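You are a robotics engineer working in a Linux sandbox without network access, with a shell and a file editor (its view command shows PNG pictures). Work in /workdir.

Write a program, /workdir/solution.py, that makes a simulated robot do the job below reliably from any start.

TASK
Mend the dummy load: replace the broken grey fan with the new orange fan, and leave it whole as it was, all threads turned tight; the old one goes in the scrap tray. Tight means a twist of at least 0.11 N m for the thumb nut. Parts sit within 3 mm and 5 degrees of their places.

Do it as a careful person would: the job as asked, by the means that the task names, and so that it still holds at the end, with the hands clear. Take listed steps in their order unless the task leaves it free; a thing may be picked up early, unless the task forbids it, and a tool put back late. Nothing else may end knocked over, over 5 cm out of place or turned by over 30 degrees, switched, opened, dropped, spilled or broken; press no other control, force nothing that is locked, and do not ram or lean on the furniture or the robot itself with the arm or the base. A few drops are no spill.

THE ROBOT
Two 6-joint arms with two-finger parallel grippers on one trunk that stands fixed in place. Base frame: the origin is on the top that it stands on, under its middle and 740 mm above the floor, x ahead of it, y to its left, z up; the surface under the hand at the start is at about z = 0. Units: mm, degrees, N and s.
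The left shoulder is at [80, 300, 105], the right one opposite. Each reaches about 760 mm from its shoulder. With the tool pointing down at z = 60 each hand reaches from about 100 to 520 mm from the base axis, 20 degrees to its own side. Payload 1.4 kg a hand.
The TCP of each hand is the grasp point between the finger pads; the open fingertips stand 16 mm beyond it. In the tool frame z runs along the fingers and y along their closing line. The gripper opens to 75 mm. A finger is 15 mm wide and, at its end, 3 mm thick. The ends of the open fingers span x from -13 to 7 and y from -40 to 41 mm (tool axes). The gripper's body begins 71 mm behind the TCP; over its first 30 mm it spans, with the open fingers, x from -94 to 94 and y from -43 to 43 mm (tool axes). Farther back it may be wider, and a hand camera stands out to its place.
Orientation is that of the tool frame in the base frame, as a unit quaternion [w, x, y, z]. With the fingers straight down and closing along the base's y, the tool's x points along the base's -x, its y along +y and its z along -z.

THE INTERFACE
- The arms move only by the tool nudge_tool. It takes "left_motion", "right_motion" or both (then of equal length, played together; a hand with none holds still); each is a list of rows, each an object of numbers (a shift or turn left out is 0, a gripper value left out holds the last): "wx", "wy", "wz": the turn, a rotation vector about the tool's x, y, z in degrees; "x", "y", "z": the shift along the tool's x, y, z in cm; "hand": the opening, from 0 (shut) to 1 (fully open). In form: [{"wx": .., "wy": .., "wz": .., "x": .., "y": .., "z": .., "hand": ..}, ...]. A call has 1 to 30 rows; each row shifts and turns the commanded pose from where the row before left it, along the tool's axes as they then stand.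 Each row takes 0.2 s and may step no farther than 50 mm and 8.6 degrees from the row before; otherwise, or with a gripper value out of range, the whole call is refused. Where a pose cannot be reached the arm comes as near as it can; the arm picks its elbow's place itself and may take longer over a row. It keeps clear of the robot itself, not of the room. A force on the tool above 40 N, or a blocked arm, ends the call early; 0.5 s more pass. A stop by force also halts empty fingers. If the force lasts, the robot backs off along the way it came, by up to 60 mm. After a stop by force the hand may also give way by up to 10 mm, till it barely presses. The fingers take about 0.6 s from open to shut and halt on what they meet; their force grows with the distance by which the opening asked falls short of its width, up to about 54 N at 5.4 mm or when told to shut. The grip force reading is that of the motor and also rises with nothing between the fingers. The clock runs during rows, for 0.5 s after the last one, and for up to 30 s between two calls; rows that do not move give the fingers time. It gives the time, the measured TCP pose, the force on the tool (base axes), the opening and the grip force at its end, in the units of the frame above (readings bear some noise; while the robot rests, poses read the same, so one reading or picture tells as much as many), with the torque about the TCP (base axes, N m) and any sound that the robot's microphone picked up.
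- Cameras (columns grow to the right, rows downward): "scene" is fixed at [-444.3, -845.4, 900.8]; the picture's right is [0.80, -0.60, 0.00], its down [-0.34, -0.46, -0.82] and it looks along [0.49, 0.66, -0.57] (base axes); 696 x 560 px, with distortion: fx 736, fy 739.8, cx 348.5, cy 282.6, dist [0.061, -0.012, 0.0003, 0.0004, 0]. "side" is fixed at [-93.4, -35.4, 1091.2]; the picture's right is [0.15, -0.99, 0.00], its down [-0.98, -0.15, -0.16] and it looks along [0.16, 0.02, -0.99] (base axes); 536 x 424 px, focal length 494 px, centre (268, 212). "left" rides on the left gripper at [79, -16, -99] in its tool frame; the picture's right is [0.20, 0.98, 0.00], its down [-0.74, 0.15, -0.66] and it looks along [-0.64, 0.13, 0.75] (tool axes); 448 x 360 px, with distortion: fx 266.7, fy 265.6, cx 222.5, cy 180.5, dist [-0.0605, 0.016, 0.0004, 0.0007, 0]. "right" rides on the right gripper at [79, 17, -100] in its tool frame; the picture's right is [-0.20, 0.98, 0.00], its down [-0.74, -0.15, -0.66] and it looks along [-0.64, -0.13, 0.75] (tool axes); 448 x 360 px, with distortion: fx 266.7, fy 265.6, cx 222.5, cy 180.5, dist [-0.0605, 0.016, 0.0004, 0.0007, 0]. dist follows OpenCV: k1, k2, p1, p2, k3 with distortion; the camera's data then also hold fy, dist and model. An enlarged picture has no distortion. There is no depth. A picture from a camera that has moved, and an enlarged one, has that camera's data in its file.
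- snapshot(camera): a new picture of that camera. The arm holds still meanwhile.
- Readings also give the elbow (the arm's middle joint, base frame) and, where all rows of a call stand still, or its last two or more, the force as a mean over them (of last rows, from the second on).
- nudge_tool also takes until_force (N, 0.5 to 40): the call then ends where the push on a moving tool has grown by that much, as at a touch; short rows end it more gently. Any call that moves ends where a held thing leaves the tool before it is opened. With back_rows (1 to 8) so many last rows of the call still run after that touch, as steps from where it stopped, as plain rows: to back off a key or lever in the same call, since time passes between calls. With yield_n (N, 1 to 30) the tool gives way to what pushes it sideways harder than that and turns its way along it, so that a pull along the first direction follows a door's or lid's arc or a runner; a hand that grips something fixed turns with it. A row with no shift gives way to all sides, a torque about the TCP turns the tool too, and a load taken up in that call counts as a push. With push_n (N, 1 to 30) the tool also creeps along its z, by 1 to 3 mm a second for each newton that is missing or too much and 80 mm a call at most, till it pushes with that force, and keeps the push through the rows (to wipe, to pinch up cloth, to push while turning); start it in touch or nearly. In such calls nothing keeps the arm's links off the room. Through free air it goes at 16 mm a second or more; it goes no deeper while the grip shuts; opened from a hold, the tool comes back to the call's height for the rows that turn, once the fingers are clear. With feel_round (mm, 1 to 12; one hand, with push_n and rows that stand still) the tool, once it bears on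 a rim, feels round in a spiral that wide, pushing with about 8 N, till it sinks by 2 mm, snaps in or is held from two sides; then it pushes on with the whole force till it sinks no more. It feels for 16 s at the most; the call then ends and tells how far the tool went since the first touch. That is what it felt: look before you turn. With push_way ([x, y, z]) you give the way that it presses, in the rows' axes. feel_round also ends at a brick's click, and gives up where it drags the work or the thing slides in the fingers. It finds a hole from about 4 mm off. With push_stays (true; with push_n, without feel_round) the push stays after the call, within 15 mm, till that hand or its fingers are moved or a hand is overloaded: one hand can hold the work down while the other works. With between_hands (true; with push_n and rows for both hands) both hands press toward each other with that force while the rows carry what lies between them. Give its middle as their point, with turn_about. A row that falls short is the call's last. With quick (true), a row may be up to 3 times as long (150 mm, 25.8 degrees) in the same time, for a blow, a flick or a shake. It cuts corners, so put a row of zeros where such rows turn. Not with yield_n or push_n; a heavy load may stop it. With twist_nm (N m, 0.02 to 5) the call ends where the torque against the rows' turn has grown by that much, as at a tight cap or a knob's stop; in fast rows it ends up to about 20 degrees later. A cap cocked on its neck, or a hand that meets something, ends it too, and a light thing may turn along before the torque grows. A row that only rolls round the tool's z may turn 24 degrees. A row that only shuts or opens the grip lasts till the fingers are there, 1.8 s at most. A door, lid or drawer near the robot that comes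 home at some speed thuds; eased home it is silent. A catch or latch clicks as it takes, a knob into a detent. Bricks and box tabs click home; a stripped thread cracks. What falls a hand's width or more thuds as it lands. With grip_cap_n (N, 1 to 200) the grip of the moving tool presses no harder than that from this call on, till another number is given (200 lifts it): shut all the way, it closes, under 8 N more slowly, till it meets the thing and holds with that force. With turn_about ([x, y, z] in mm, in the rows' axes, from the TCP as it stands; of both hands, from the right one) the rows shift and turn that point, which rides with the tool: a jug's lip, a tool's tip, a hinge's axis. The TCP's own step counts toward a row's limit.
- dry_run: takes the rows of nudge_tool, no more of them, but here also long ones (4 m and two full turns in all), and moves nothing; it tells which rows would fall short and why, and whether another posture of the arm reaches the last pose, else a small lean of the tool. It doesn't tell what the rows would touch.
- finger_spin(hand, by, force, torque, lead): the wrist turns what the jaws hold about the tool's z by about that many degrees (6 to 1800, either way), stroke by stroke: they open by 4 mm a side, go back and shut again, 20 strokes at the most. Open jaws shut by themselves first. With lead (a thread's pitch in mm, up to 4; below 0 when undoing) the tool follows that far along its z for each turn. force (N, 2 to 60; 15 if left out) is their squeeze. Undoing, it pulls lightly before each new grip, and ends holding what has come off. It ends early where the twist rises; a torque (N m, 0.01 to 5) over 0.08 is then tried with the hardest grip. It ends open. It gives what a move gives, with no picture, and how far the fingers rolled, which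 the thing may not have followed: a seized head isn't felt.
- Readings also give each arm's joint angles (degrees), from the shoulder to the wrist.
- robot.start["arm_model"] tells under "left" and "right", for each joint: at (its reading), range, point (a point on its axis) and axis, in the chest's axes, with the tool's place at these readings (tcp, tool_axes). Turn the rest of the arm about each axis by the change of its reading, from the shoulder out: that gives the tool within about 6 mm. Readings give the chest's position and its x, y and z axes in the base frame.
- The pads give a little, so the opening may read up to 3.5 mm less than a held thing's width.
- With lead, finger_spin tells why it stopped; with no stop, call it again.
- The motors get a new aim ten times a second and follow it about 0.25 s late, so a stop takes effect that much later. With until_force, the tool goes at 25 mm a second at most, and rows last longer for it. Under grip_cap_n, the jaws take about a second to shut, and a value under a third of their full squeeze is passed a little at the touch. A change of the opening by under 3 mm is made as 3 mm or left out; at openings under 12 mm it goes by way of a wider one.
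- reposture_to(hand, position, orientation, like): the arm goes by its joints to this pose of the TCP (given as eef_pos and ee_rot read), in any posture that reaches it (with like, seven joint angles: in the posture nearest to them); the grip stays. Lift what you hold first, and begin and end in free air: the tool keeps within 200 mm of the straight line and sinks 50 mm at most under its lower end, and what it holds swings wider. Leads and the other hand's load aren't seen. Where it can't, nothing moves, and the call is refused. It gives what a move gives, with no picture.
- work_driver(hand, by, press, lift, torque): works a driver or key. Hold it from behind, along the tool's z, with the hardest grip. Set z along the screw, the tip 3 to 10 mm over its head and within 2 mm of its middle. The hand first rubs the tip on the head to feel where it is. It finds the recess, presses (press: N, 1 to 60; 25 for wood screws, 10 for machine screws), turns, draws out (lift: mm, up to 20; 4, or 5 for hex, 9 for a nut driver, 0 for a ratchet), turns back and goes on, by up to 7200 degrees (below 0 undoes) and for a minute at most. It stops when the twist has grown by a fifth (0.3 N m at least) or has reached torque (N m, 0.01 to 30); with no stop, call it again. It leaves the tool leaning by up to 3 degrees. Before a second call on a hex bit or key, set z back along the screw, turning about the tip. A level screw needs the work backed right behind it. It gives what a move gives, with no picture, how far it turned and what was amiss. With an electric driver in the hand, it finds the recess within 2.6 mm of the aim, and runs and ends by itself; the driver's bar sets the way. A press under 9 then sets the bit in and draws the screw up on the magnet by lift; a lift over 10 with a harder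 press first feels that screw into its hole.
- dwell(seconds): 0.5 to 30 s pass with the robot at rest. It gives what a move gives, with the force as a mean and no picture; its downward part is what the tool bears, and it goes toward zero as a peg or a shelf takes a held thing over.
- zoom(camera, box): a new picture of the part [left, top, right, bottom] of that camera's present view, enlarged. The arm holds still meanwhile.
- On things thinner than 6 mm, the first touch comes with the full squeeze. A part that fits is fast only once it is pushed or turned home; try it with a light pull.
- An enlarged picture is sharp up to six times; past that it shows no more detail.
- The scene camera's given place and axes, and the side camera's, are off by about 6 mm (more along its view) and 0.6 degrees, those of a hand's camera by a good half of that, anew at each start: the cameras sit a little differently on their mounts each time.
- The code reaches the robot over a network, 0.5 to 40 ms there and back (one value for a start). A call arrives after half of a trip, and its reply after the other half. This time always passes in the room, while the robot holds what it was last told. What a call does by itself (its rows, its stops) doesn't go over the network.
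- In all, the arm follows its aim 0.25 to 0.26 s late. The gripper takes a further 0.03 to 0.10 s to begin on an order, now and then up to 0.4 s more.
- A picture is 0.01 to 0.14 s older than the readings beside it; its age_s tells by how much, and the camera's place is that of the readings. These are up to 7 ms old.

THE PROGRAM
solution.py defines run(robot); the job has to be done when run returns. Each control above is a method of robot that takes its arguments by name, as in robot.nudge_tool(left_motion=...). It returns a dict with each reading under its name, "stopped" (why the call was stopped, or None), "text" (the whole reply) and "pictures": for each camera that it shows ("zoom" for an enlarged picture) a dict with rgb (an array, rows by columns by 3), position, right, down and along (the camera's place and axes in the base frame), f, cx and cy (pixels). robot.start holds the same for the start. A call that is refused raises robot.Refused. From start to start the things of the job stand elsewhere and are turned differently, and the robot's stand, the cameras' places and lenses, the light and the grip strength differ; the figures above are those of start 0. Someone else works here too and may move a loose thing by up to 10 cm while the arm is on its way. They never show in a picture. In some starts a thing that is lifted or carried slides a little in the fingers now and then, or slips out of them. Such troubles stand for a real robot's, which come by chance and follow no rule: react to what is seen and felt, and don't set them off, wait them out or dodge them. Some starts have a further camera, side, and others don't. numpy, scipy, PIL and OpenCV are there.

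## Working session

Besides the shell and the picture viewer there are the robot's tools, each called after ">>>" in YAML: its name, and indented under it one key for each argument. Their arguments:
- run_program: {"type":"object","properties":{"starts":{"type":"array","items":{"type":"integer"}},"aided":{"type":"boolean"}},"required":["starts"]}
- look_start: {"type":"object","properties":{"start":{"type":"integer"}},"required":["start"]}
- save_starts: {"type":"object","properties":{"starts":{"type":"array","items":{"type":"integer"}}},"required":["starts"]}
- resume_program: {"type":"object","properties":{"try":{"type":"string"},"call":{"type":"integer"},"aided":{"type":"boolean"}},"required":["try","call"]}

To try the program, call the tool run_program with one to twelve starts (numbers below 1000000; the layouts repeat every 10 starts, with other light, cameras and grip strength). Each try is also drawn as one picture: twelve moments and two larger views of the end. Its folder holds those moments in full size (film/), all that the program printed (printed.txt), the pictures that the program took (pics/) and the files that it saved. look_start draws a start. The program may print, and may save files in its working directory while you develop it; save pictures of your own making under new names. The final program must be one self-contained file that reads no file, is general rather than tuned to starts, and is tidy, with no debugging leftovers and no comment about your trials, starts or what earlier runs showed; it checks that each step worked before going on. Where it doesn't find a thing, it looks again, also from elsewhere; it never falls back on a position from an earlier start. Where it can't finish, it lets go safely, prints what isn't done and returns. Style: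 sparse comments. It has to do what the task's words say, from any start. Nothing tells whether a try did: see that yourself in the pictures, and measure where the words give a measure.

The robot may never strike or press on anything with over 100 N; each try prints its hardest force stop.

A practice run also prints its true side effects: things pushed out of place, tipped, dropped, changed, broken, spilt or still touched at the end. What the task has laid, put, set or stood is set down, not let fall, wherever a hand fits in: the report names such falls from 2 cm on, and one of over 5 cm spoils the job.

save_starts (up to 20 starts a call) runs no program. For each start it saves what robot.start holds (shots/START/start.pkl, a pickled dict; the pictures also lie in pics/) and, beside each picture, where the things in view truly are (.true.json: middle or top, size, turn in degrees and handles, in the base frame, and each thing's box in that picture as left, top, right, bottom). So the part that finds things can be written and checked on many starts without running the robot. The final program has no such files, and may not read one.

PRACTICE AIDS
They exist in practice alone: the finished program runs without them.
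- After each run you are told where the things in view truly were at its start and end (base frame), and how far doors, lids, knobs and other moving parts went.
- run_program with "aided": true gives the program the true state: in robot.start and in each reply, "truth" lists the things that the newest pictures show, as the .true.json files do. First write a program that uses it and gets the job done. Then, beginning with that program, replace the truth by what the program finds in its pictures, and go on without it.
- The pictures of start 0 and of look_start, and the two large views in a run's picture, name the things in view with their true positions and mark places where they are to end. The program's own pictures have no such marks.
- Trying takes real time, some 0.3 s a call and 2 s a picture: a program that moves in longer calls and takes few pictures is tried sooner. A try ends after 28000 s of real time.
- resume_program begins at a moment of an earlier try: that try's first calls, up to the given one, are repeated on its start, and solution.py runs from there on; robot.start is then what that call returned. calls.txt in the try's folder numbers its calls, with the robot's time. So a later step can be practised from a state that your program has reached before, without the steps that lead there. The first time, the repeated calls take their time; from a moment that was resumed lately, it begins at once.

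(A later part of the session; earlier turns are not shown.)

View /workdir/v/scenes0.png

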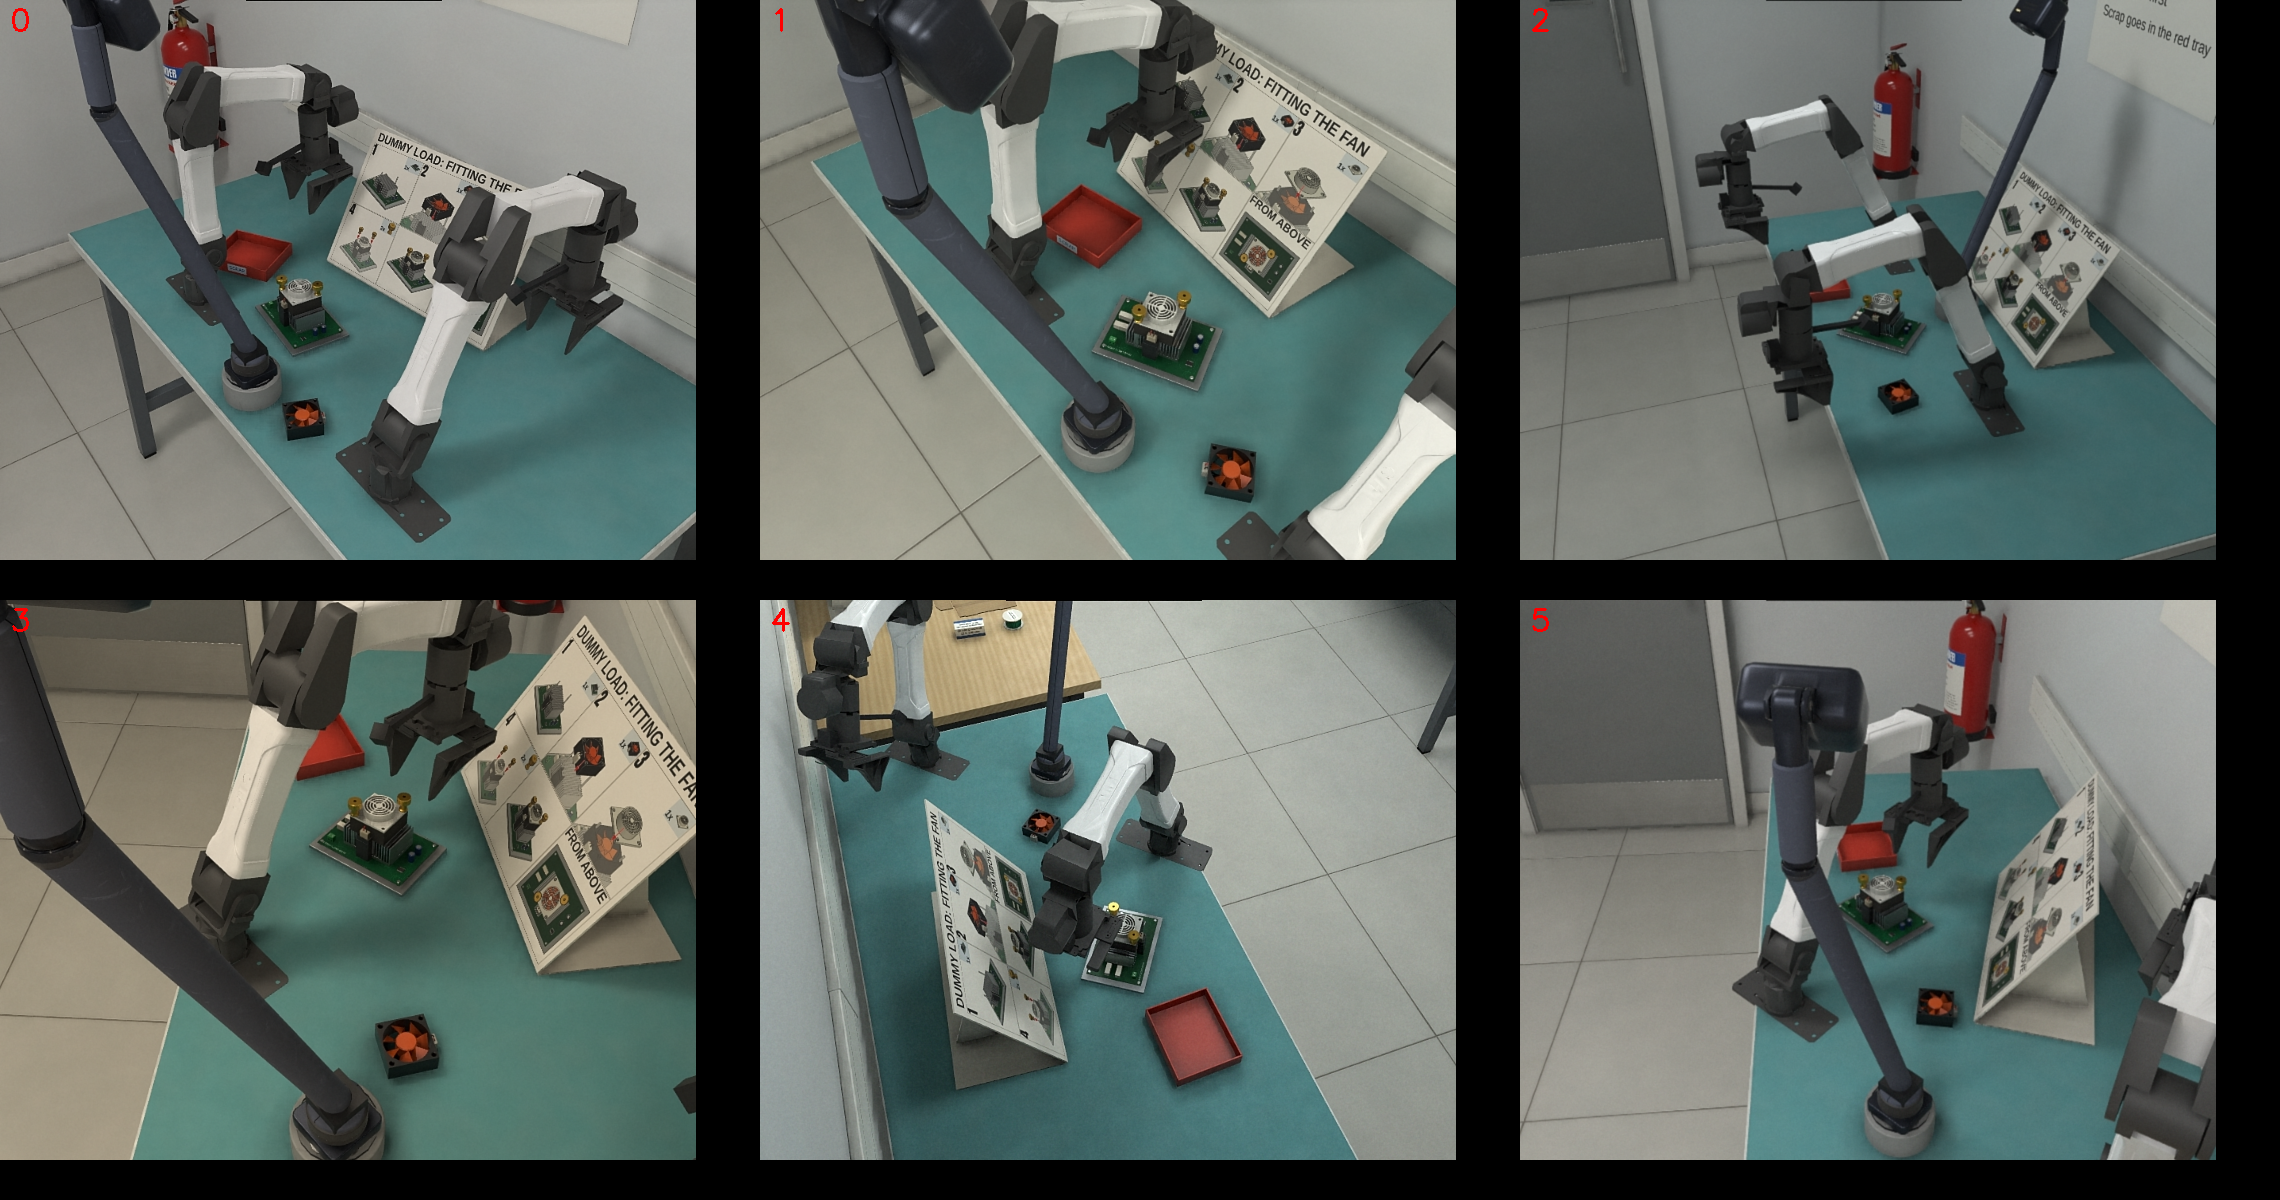

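View /workdir/v/scenes1.png

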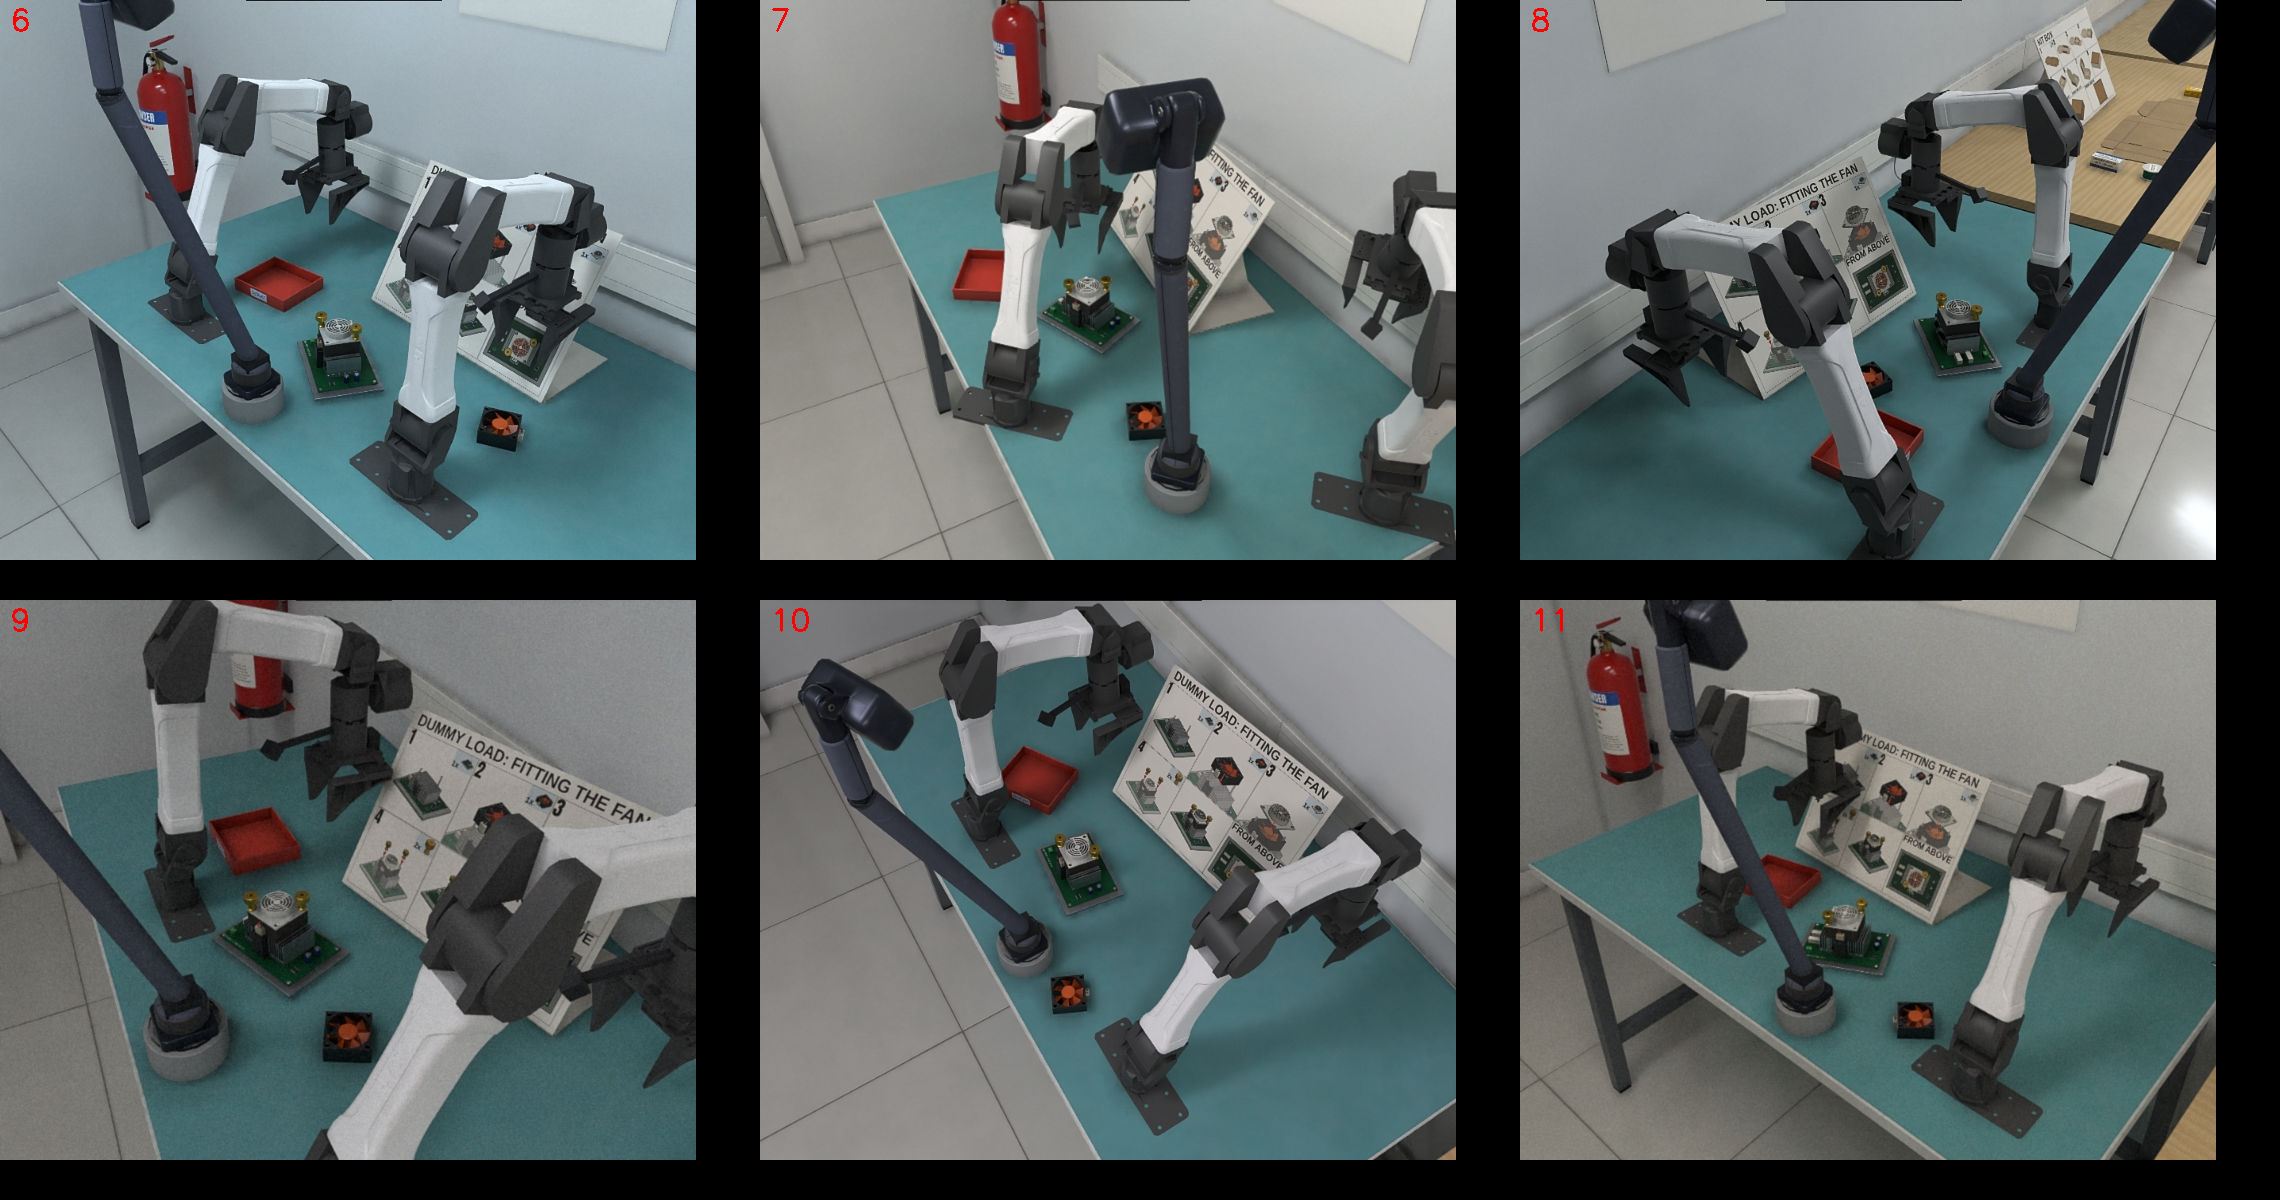

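```bash
cd /workdir; cat > solution.py <<'E'
import numpy as np, cv2, pickle
def proj(p,X):
    d=np.array(X,float)-p['position']
    z=d@p['along']
    return p['cx']+p['f']*(d@p['right'])/z, p['cy']+p['f']*(d@p['down'])/z, z
def run(robot):
    s=robot.start
    print(s['truth'])
    for cam in ('scene','side'):
        p=s['pictures'][cam]
        for t in s['truth']:
            if 'centre' not in t: continue
            r={'dummy load':80,'new orange fan':55,'fan leaflet':230}.get(t['name'])
            if not r: continue
            u,v,z=proj(p,t['centre'])
            if t['name']=='dummy load': u,v,z=proj(p,np.array(t['centre'])+[0,0,15])
            h=r*p['f']/z
            try:
                o=robot.zoom(camera=cam,box=[int(u-h),int(v-h),int(u+h),int(v+h)])
                z=o['pictures']['zoom']
                print(cam,t['name'],[int(u-h),int(v-h),int(u+h),int(v+h)],{k:(v if k!='rgb' else v.shape) for k,v in z.items()},o['time_s'])
            except robot.Refused as e:
                print('refused',e)
    print(o['text'])
    print(dir(robot))
E
```

```text
(no output)
```

>>> run_program:
  starts: [1]
  aided: true

```text
start 1: the program crashed; ended at 0 s after 1 calls; force stops 0; side effects: none; picture: runs/002_start1/film.png
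truly, at the start (base frame, mm): dummy load middle [171.0, 69.0, 41.0], turned -62.0 degrees; new orange fan middle [101.0, -149.0, 13.0], turned -140.0 degrees; white fan guard middle [171.0, 69.0, 81.0], turned -62.0 degrees; thumb nut middle [137.0, 79.0, 88.0], turned -62.0 degrees; thumb nut middle [205.0, 58.0, 88.0], turned -62.0 degrees; broken grey fan middle [168.0, 67.0, 61.0], turned -62.0 degrees; scrap tray top [236.0, 324.0, 4.0], turned -78.0 degrees; scrap tray middle [236.0, 324.0, 14.0], turned -78.0 degrees; fan leaflet middle [449.0, 195.0, 133.0], turned -94.0 degrees
truly, at the end (base frame, mm): dummy load middle [171.0, 69.0, 41.0], turned -62.0 degrees; new orange fan middle [101.0, -149.0, 13.0], turned -140.0 degrees; white fan guard middle [171.0, 69.0, 81.0], turned -62.0 degrees; thumb nut middle [137.0, 79.0, 88.0], turned -62.0 degrees; thumb nut middle [205.0, 58.0, 88.0], turned -62.0 degrees; broken grey fan middle [168.0, 67.0, 61.0], turned -62.0 degrees; scrap tray top [236.0, 324.0, 4.0], turned -78.0 degrees; scrap tray middle [236.0, 324.0, 14.0], turned -78.0 degrees; fan leaflet middle [449.0, 195.0, 133.0], turned -94.0 degrees
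[{'name': 'dummy load', 'centre': [171.0, 69.0, 41.0], 'size': [170.0, 120.0, 82.0], 'yaw': -62.0, 'tilt': 0, 'foot_top_z': [0.0, 82.0]}, {'name': 'new orange fan', 'centre': [101.0, -149.0, 13.0], 'size': [60.0, 67.0, 25.0], 'yaw': -140.0, 'tilt': 0, 'foot_top_z': [0.0, 25.0]}, {'name': 'white fan guard', 'centre': [171.0, 69.0, 81.0], 'size': [60.0, 60.0, 15.0], 'yaw': -62.0, 'tilt': 0, 'foot_top_z': [73.0, 88.0]}, {'name': 'thumb nut', 'centre': [137.0, 79.0, 88.0], 'size': [21.0, 21.0, 24.0], 'yaw': -62.0, 'tilt': 0, 'foot_top_z': [76.0, 100.0]}, {'name': 'thumb nut', 'centre': [205.0, 58.0, 88.0], 'size': [21.0, 21.0, 24.0], 'yaw': -62.0, 'tilt': 0, 'foot_top_z': [76.0, 100.0]}, {'name': 'broken grey fan', 'centre': [168.0, 67.0, 61.0], 'size': [60.0, 67.0, 25.0], 'yaw': -62.0, 'tilt': 0, 'foot_top_z': [48.0, 73.0]}, {'name': 'scrap tray', 'top': [236.0, 324.0, 4.0], 'size': [132.0, 112.0], 'yaw': -78.0}, {'name': 'scrap tray', 'centre': [236.0, 324.0, 14.0], 'size': [140.0, 120.0, 28.0], 'yaw': -78.0, 'tilt': 0, 'foot_top_z': [0.0, 28.0]}, {'name': 'fan leaflet', 'centre': [449.0, 195.0, 133.0], 'size': [420.0, 193.0, 265.0], 'yaw': -94.0, 'tilt': 0, 'foot_top_z': [0.0, 265.0]}]
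Traceback (most recent call last):
  File "solution.py", line 21, in run
    print(cam,t['name'],[int(u-h),int(v-h),int(u+h),int(v+h)],{k:(v if k!='rgb' else v.shape) for k,v in z.items()},o['time_s'])
                                                                                                                    ~^^^^^^^^^^
KeyError: 'time_s'
```

```bash
cd /workdir; sed -i "s/,o\['time_s'\])/,list(o))/" solution.py; ls -R runs | head -40
```

```text
runs:
002_start1

runs/002_start1:
calls.txt
film
film.png
pics
printed.txt
solution.py

runs/002_start1/film:
00_0s.png
01_0s.png
02_0s.png
03_0s.png
04_0s.png
05_0s.png
06_0s.png
07_0s.png
08_0s.png
09_0s.png
10_0s.png
11_0s.png

runs/002_start1/pics:
000_left.json
000_left.png
000_right.json
000_right.png
000_scene.json
000_scene.png
000_side.json
000_side.png
001_zoom.json
001_zoom.png
```

>>> run_program:
  starts: [1]
  aided: true

```text
start 1: the program ran to its end; ended at 0 s after 6 calls; force stops 0; side effects: none; picture: runs/003_start1/film.png
truly, at the start (base frame, mm): dummy load middle [171.0, 69.0, 41.0], turned -62.0 degrees; new orange fan middle [101.0, -149.0, 13.0], turned -140.0 degrees; white fan guard middle [171.0, 69.0, 81.0], turned -62.0 degrees; thumb nut middle [137.0, 79.0, 88.0], turned -62.0 degrees; thumb nut middle [205.0, 58.0, 88.0], turned -62.0 degrees; broken grey fan middle [168.0, 67.0, 61.0], turned -62.0 degrees; scrap tray top [236.0, 324.0, 4.0], turned -78.0 degrees; scrap tray middle [236.0, 324.0, 14.0], turned -78.0 degrees; fan leaflet middle [449.0, 195.0, 133.0], turned -94.0 degrees
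truly, at the end (base frame, mm): dummy load middle [171.0, 69.0, 41.0], turned -62.0 degrees; new orange fan middle [101.0, -149.0, 13.0], turned -140.0 degrees; white fan guard middle [171.0, 69.0, 81.0], turned -62.0 degrees; thumb nut middle [137.0, 79.0, 88.0], turned -62.0 degrees; thumb nut middle [205.0, 58.0, 88.0], turned -62.0 degrees; broken grey fan middle [168.0, 67.0, 61.0], turned -62.0 degrees; scrap tray top [236.0, 324.0, 4.0], turned -78.0 degrees; scrap tray middle [236.0, 324.0, 14.0], turned -78.0 degrees; fan leaflet middle [449.0, 195.0, 133.0], turned -94.0 degrees
_top_z': [0.0, 265.0]}]
scene dummy load [350, 262, 458, 370] {'position': array([-275.2, -350.7,  871.8]), 'right': array([ 0.778 , -0.6283,  0.    ]), 'down': array([-0.4848, -0.6004, -0.636 ]), 'along': array([ 0.3996,  0.4948, -0.7717]), 'f': 3572.5, 'cx': 57.8, 'cy': 107.3, 'age_s': 0.091, 'rgb': (562, 696, 3)} ['stopped', 'text', '5.24 times; it has an f, cx and cy of its own', 'truth', 'pictures']
scene new orange fan [431, 422, 513, 505] {'position': array([-275.2, -350.7,  871.8]), 'right': array([ 0.778 , -0.6283,  0.    ]), 'down': array([-0.4848, -0.6004, -0.636 ]), 'along': array([ 0.3996,  0.4948, -0.7717]), 'f': 4685.0, 'cx': -494.2, 'cy': -946.2, 'age_s': 0.044, 'rgb': (562, 696, 3)} ['stopped', 'text', '6.87 times; it has an f, cx and cy of its own', 'truth', 'pictures']
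scene fan leaflet [342, 17, 620, 295] {'position': array([-275.2, -350.7,  871.8]), 'right': array([ 0.778 , -0.6283,  0.    ]), 'down': array([-0.4848, -0.6004, -0.636 ]), 'along': array([ 0.3996,  0.4948, -0.7717]), 'f': 1397.3, 'cx': 79.2, 'cy': 536.5, 'age_s': 0.064, 'rgb': (562, 696, 3)} ['stopped', 'text', '2.05 times; it has an f, cx and cy of its own', 'truth', 'pictures']
side dummy load [240, 223, 320, 303] {'position': array([ 313.6,  104. , 1056. ]), 'right': array([-0.4012,  0.916 ,  0.    ]), 'down': array([ 0.8883,  0.3891, -0.244 ]), 'along': array([-0.2235, -0.0979, -0.9698]), 'f': 2651.7, 'cx': 204.4, 'cy': -58.3, 'age_s': 0.068, 'rgb': (424, 536, 3)} ['stopped', 'text', '5.30 times; it has an f, cx and cy of its own', 'truth', 'pictures']
side new orange fan [175, 171, 225, 222] {'position': array([ 313.6,  104. , 1056. ]), 'right': array([-0.4012,  0.916 ,  0.    ]), 'down': array([ 0.8883,  0.3891, -0.244 ]), 'along': array([-0.2235, -0.0979, -0.9698]), 'f': 4159.5, 'cx': 833.3, 'cy': 340.9, 'age_s': 0.088, 'rgb': (424, 536, 3)} ['stopped', 'text', '8.31 times; it has an f, cx and cy of its own', 'truth', 'pictures']
refused 569 is not a number from 0 to 424
8.31 times; it has an f, cx and cy of its own
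['Refused', '__class__', '__delattr__', '__dict__', '__dir__', '__doc__', '__eq__', '__firstlineno__', '__format__', '__ge__', '__getattr__', '__getattribute__', '__getstate__', '__gt__', '__hash__', '__init__', '__init_subclass__', '__le__', '__lt__', '__module__', '__ne__', '__new__', '__reduce__', '__reduce_ex__', '__repr__', '__setattr__', '__sizeof__', '__static_attributes__', '__str__', '__subclasshook__', '__weakref__', '_answer', '_n', 'start']
```

View /workdir/runs/003_start1/pics/001_zoom.png

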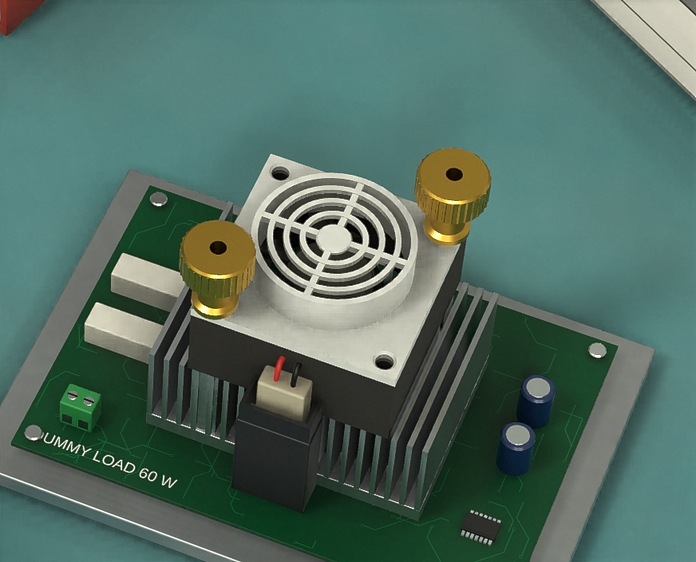

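View /workdir/runs/003_start1/pics/002_zoom.png

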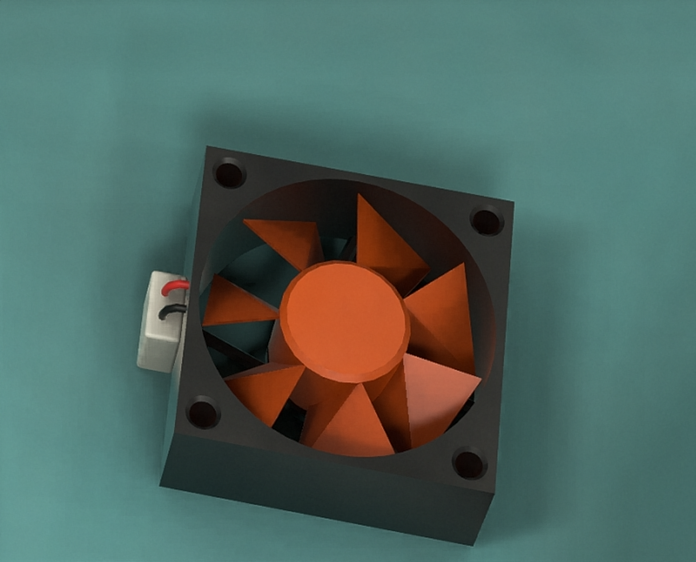

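View /workdir/runs/003_start1/pics/003_zoom.png

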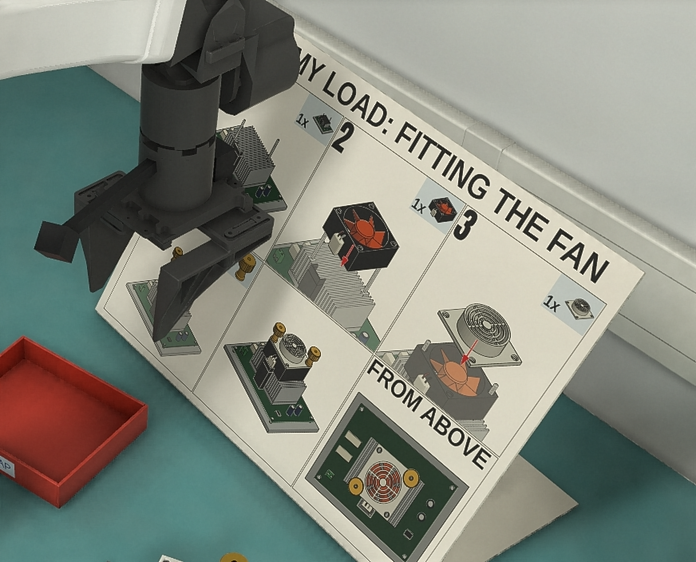

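View /workdir/runs/003_start1/pics/004_zoom.png

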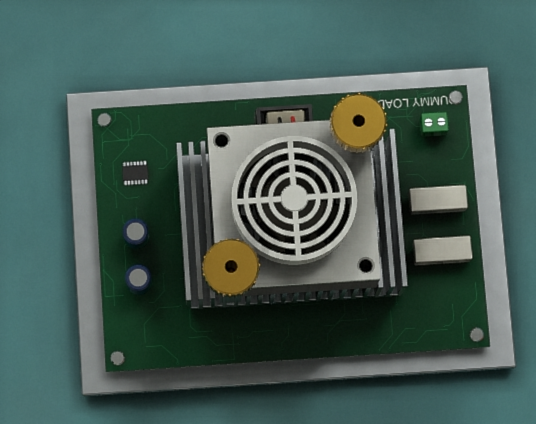

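```bash
cd /workdir; cat > solution.py <<'E'
import numpy as np, cv2, pickle
def run(robot):
    for box in ([1630-760-760+240,60,590,330],[350,90,460,190],[410,120,520,220],[460,160,570,260],[345,150,440,240],[390,190,490,280],[440,230,550,320],[305,220,335,275],[270,215,370,315]):
        try:
            o=robot.zoom(camera='scene',box=box)
        except robot.Refused as e:
            print('refused',e)
    print(o['text'])
E
```

```text
(no output)
```

>>> run_program:
  starts: [10]

```text
start 10: the program ran to its end; ended at 0 s after 9 calls; force stops 0; side effects: none; picture: runs/004_start10/film.png
truly, at the start (base frame, mm): dummy load middle [172.0, 105.0, 41.0], turned -97.0 degrees; new orange fan middle [28.0, -119.0, 13.0], turned 65.0 degrees; white fan guard middle [172.0, 105.0, 81.0], turned -97.0 degrees; thumb nut middle [151.0, 133.0, 88.0], turned -97.0 degrees; thumb nut middle [194.0, 77.0, 88.0], turned -97.0 degrees; broken grey fan middle [169.0, 106.0, 61.0], turned -97.0 degrees; scrap tray top [209.0, 352.0, 4.0], turned -61.0 degrees; scrap tray middle [209.0, 352.0, 14.0], turned -61.0 degrees; fan leaflet middle [460.0, 53.0, 133.0], turned -82.0 degrees
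truly, at the end (base frame, mm): dummy load middle [172.0, 105.0, 41.0], turned -97.0 degrees; new orange fan middle [28.0, -119.0, 13.0], turned 65.0 degrees; white fan guard middle [172.0, 105.0, 81.0], turned -97.0 degrees; thumb nut middle [151.0, 133.0, 88.0], turned -97.0 degrees; thumb nut middle [194.0, 77.0, 88.0], turned -97.0 degrees; broken grey fan middle [169.0, 106.0, 61.0], turned -97.0 degrees; scrap tray top [209.0, 352.0, 4.0], turned -61.0 degrees; scrap tray middle [209.0, 352.0, 14.0], turned -61.0 degrees; fan leaflet middle [460.0, 53.0, 133.0], turned -82.0 degrees
5.65 times; it has an f, cx and cy of its own
```

```bash
cd /workdir; python3 -c "
import cv2,numpy as np
ims=[cv2.imread(f'runs/004_start10/pics/00{i}_zoom.png') for i in (2,3,4,5,6,7)]
cv2.imwrite('v/leaf.png',np.vstack([np.hstack(ims[:3]),np.hstack(ims[3:])]))
"; cat runs/004_start10/calls.txt
```

```text
1 0.0 s zoom
2 0.1 s zoom
3 0.1 s zoom
4 0.1 s zoom
5 0.1 s zoom
6 0.1 s zoom
7 0.1 s zoom
8 0.1 s zoom
9 0.1 s zoom
```

View /workdir/v/leaf.png

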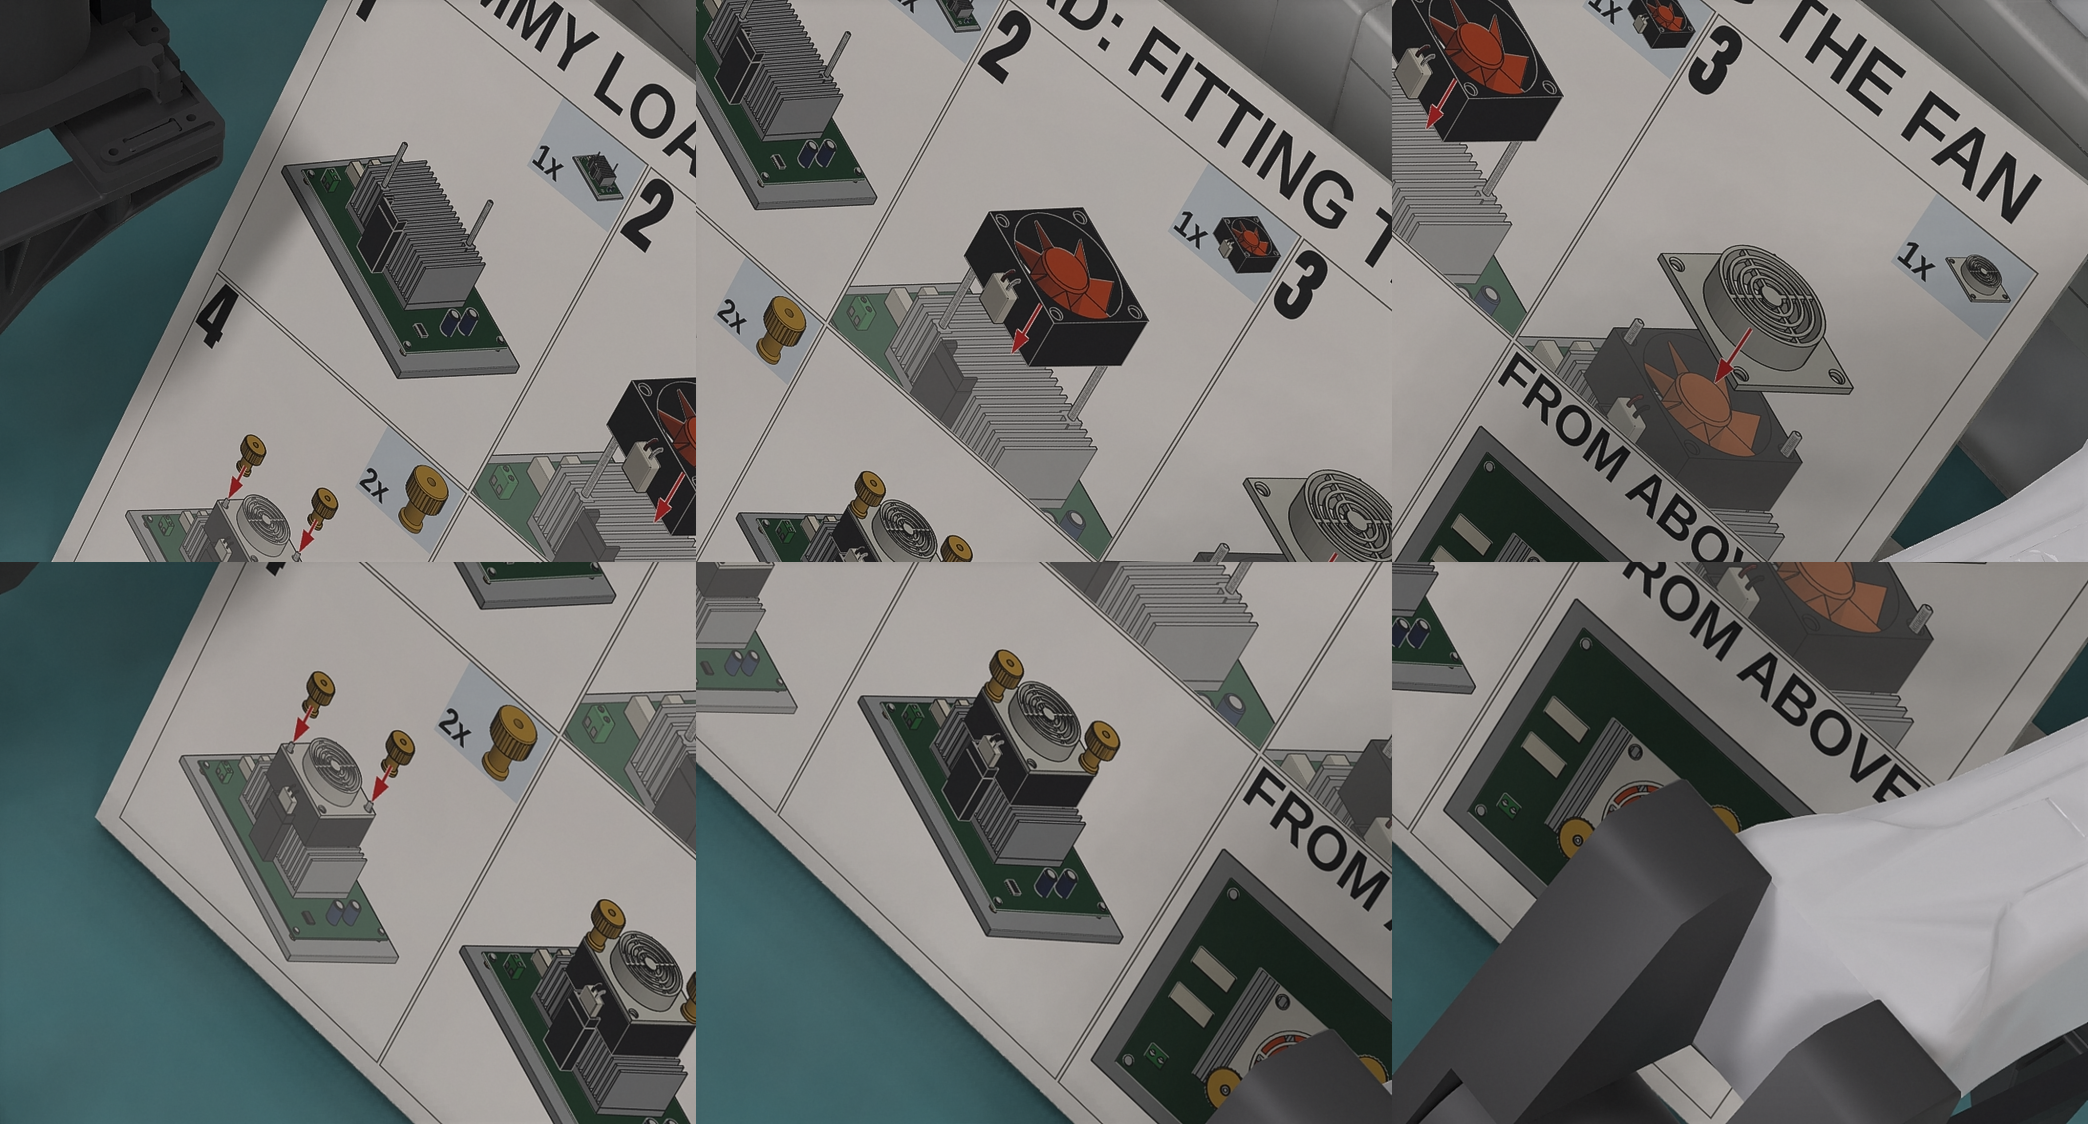

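```bash
mkdir -p /workdir/dev; cd /workdir; cat > dev/base0.py <<'E'
import numpy as np, cv2, pickle, os
from scipy.spatial.transform import Rotation as Rot
np.set_printoptions(precision=2,suppress=True,linewidth=200)
def rv(w): return Rot.from_rotvec(np.radians(w)).as_matrix()
def vr(R): return np.degrees(Rot.from_matrix(R).as_rotvec())
def TT(R=np.eye(3),p=(0,0,0)):
    T=np.eye(4);T[:3,:3]=R;T[:3,3]=p;return T
def down(x,y,z,yaw): return TT(rv([0,0,yaw])@np.diag([-1.,1,-1]),[x,y,z])
def rpose(o,h):
    q=o[h+'_ee_rot']; return TT(Rot.from_quat([q[1],q[2],q[3],q[0]]).as_matrix(),o[h+'_eef_pos'])
LOG=[]
class A:
    def __init__(s,robot,h):
        s.r=robot;s.h=h;s.o=robot.start;s.cmd=rpose(s.o,h)
    def meas(s): return rpose(s.o,s.h)
    def rows(s,T,step=25,deg=7,n=1):
        w=vr(s.cmd[:3,:3].T@T[:3,:3]); d=T[:3,3]-s.cmd[:3,3]
        n=max(n,int(np.ceil(max(np.linalg.norm(d)/step,np.linalg.norm(w)/deg))))
        R=s.cmd[:3,:3]; out=[]
        for i in range(n):
            e=R.T@d/n/10
            out.append(dict(x=float(e[0]),y=float(e[1]),z=float(e[2]),wx=float(w[0]/n),wy=float(w[1]/n),wz=float(w[2]/n)))
            R=R@rv(w/n)
        return out
    def call(s,rows,**k):
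        for i in range(0,len(rows),30):
            s.o=s.r.nudge_tool(**{s.h+'_motion':rows[i:i+30]},**k)
        return s.o
    def go(s,T,hand=None,tag='',step=25,n=1,still=0,**k):
        rows=s.rows(T,step=step,n=n)+[dict(x=0.0)]*still
        if hand is not None: rows[0]['hand']=hand
        s.call(rows,**k); s.cmd=T.copy(); s.rep(tag)
    def rep(s,tag):
        M=s.meas();o=s.o;h=s.h
        print(f"{tag:10s} t={o['time_s']:.1f} cmd",s.cmd[:3,3],'m-c',M[:3,3]-s.cmd[:3,3],vr(M[:3,:3]@s.cmd[:3,:3].T),'F',o[h+'_wrist_force'],'M',o[h+'_moment'],'w',o[h+'_gripper_width'],o[h+'_grip_force'],'q',o[h+'_joint angles'],o['stopped'] or '')
        LOG.append(dict(tag=tag,hand=h,cmd=s.cmd.copy(),o={k:v for k,v in o.items() if k!='pictures'}))
    def snap(s,tag=''):
        o=s.r.snapshot(camera=s.h)
        LOG.append(dict(tag='pic'+tag,hand=s.h,cmd=s.cmd.copy(),o={k:v for k,v in s.o.items() if k!='pictures'},pic=o['pictures'][s.h]))
        return o['pictures'][s.h]
    def zoom(s,box,tag=''):
        o=s.r.zoom(camera=s.h,box=[int(b) for b in box])
        LOG.append(dict(tag='zoom'+tag,hand=s.h,cmd=s.cmd.copy(),o={k:v for k,v in s.o.items() if k!='pictures'},pic=o['pictures']['zoom']))
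        return o['pictures']['zoom']
def save(): pickle.dump(LOG,open('log.pkl','wb'))
def truth(o,name): return [t for t in o['truth'] if t['name']==name and 'centre' in t]
E
cat dev/base0.py > solution.py; cat >> solution.py <<'E'
def run(robot):
    print(os.getcwd(), os.listdir('.'))
    a=A(robot,'left')
    for i in range(3): a.go(a.cmd,tag='zero')
    print(a.o['text']); print(list(a.o), list(a.o.get('pictures',{})))
    L=truth(robot.start,'dummy load')[0]; x,y,_=L['centre']
    a.go(down(300,290,165,0),tag='up')
    a.go(down(x,y,165,-62),tag='over')
    a.snap()
    a.go(a.cmd,tag='zero')
    for ax in range(3):
        for sg,n in ((1,8),(-1,12)):
            for i in range(n):
                T=a.cmd.copy(); T[ax,3]+=sg*1.0
                a.go(T,tag=f'ax{ax}{sg}')
    a.go(down(x,y,135,-62),tag='low')
    a.snap()
    a.zoom([112,90,336,270])
    a.zoom([130,110,230,190])
    a.go(a.cmd,hand=0.0,tag='shut')
    a.snap()
    a.zoom([186,130,260,190])
    print(robot.dry_run(left_motion=[dict(z=-10.0)])['text'])
    print(robot.dry_run(left_motion=[dict(wz=150.0)]))
    save()
E
```

```text
(no output)
```

>>> run_program:
  starts: [1]
  aided: true

```text
start 1: the program ran to its end; ended at 52 s after 76 calls; force stops 0; side effects: none; picture: runs/005_start1/film.png
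truly, at the start (base frame, mm): dummy load middle [171.0, 69.0, 41.0], turned -62.0 degrees; new orange fan middle [101.0, -149.0, 13.0], turned -140.0 degrees; white fan guard middle [171.0, 69.0, 81.0], turned -62.0 degrees; thumb nut middle [137.0, 79.0, 88.0], turned -62.0 degrees; thumb nut middle [205.0, 58.0, 88.0], turned -62.0 degrees; broken grey fan middle [168.0, 67.0, 61.0], turned -62.0 degrees; scrap tray top [236.0, 324.0, 4.0], turned -78.0 degrees; scrap tray middle [236.0, 324.0, 14.0], turned -78.0 degrees; fan leaflet middle [449.0, 195.0, 133.0], turned -94.0 degrees
truly, at the end (base frame, mm): dummy load middle [171.0, 69.0, 41.0], turned -62.0 degrees; new orange fan middle [101.0, -149.0, 13.0], turned -140.0 degrees; white fan guard middle [171.0, 69.0, 81.0], turned -62.0 degrees; thumb nut middle [137.0, 79.0, 88.0], turned -62.0 degrees; thumb nut middle [205.0, 58.0, 88.0], turned -62.0 degrees; broken grey fan middle [168.0, 67.0, 61.0], turned -62.0 degrees; scrap tray top [236.0, 324.0, 4.0], turned -78.0 degrees; scrap tray middle [236.0, 324.0, 14.0], turned -78.0 degrees; fan leaflet middle [449.0, 195.0, 133.0], turned -94.0 degrees
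2  5.2] [-0.81  0.22 -0.26] F [-0.5, -0.2, 1.0] M [0.02, -0.02, -0.05] w 75.0 0.1 q [64.8, 6.7, 0.0, 87.8, 84.9, 89.5, 2.5] 
ax2-1      t=49.5 cmd [167.  65. 161.] m-c [ 0.  -0.2  5.1] [-0.81  0.22 -0.26] F [1.4, -1.1, 0.9] M [0.01, 0.04, -0.01] w 75.0 0.1 q [64.8, 6.7, 0.0, 88.1, 84.6, 89.5, 2.5] 
low        t=50.4 cmd [171.  69. 135.] m-c [-4.5  0.3  2.4] [ 0.75  1.02 -0.01] F [0.1, -2.1, 1.3] M [0.0, 0.03, 0.06] w 75.0 0.0 q [64.5, 6.6, 0.0, 95.0, 79.5, 89.5, 2.5] 
shut       t=51.5 cmd [171.  69. 135.] m-c [-2.8 -2.4  1.1] [ 0.14  0.45 -0.01] F [1.0, -2.1, 1.1] M [-0.02, 0.02, -0.01] w 0.0 42.4 q [64.5, 6.6, 0.0, 95.2, 78.5, 89.7, 2.5] 
left hand would fall short: row 1 (row 1: joint 4 at its end (1 is at the shoulder); short by 58.0 mm and 0.0 degrees; no clear posture reaches the last pose from here; it does with the tool turned by [-13.0, -7.0, 0.0] degrees about the base axes)
{'stopped': None, 'text': 'left hand would fall short: row 1 (row 1: joint 6 at its end (1 is at the shoulder); short by 1.0 mm and 21.0 degrees; no clear posture reaches the last pose from here)', 'left hand would fall short': 'row 1 (row 1: joint 6 at its end (1 is at the shoulder); short by 1.0 mm and 21.0 degrees; no clear posture reaches the last pose from here)', 'truth': [{'name': 'dummy load', 'centre': [171.0, 69.0, 41.0], 'size': [170.0, 120.0, 82.0], 'yaw': -62.0, 'tilt': 0, 'foot_top_z': [0.0, 82.0]}, {'name': 'new orange fan', 'centre': [101.0, -149.0, 13.0], 'size': [60.0, 67.0, 25.0], 'yaw': -140.0, 'tilt': 0, 'foot_top_z': [0.0, 25.0]}, {'name': 'white fan guard', 'centre': [171.0, 69.0, 81.0], 'size': [60.0, 60.0, 15.0], 'yaw': -62.0, 'tilt': 0, 'foot_top_z': [73.0, 88.0]}, {'name': 'thumb nut', 'centre': [137.0, 79.0, 88.0], 'size': [21.0, 21.0, 24.0], 'yaw': -62.0, 'tilt':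 0, 'foot_top_z': [76.0, 100.0]}, {'name': 'thumb nut', 'centre': [205.0, 58.0, 88.0], 'size': [21.0, 21.0, 24.0], 'yaw': -62.0, 'tilt': 0, 'foot_top_z': [76.0, 100.0]}, {'name': 'broken grey fan', 'centre': [168.0, 67.0, 61.0], 'size': [60.0, 67.0, 25.0], 'yaw': -62.0, 'tilt': 0, 'foot_top_z': [48.0, 73.0]}, {'name': 'scrap tray', 'top': [236.0, 324.0, 4.0], 'size': [132.0, 112.0], 'yaw': -78.0}, {'name': 'scrap tray', 'centre': [236.0, 324.0, 14.0], 'size': [140.0, 120.0, 28.0], 'yaw': -78.0, 'tilt': 0, 'foot_top_z': [0.0, 28.0]}, {'name': 'fan leaflet', 'centre': [449.0, 195.0, 133.0], 'size': [420.0, 193.0, 265.0], 'yaw': -94.0, 'tilt': 0, 'foot_top_z': [0.0, 265.0]}], 'pictures': {}}
```

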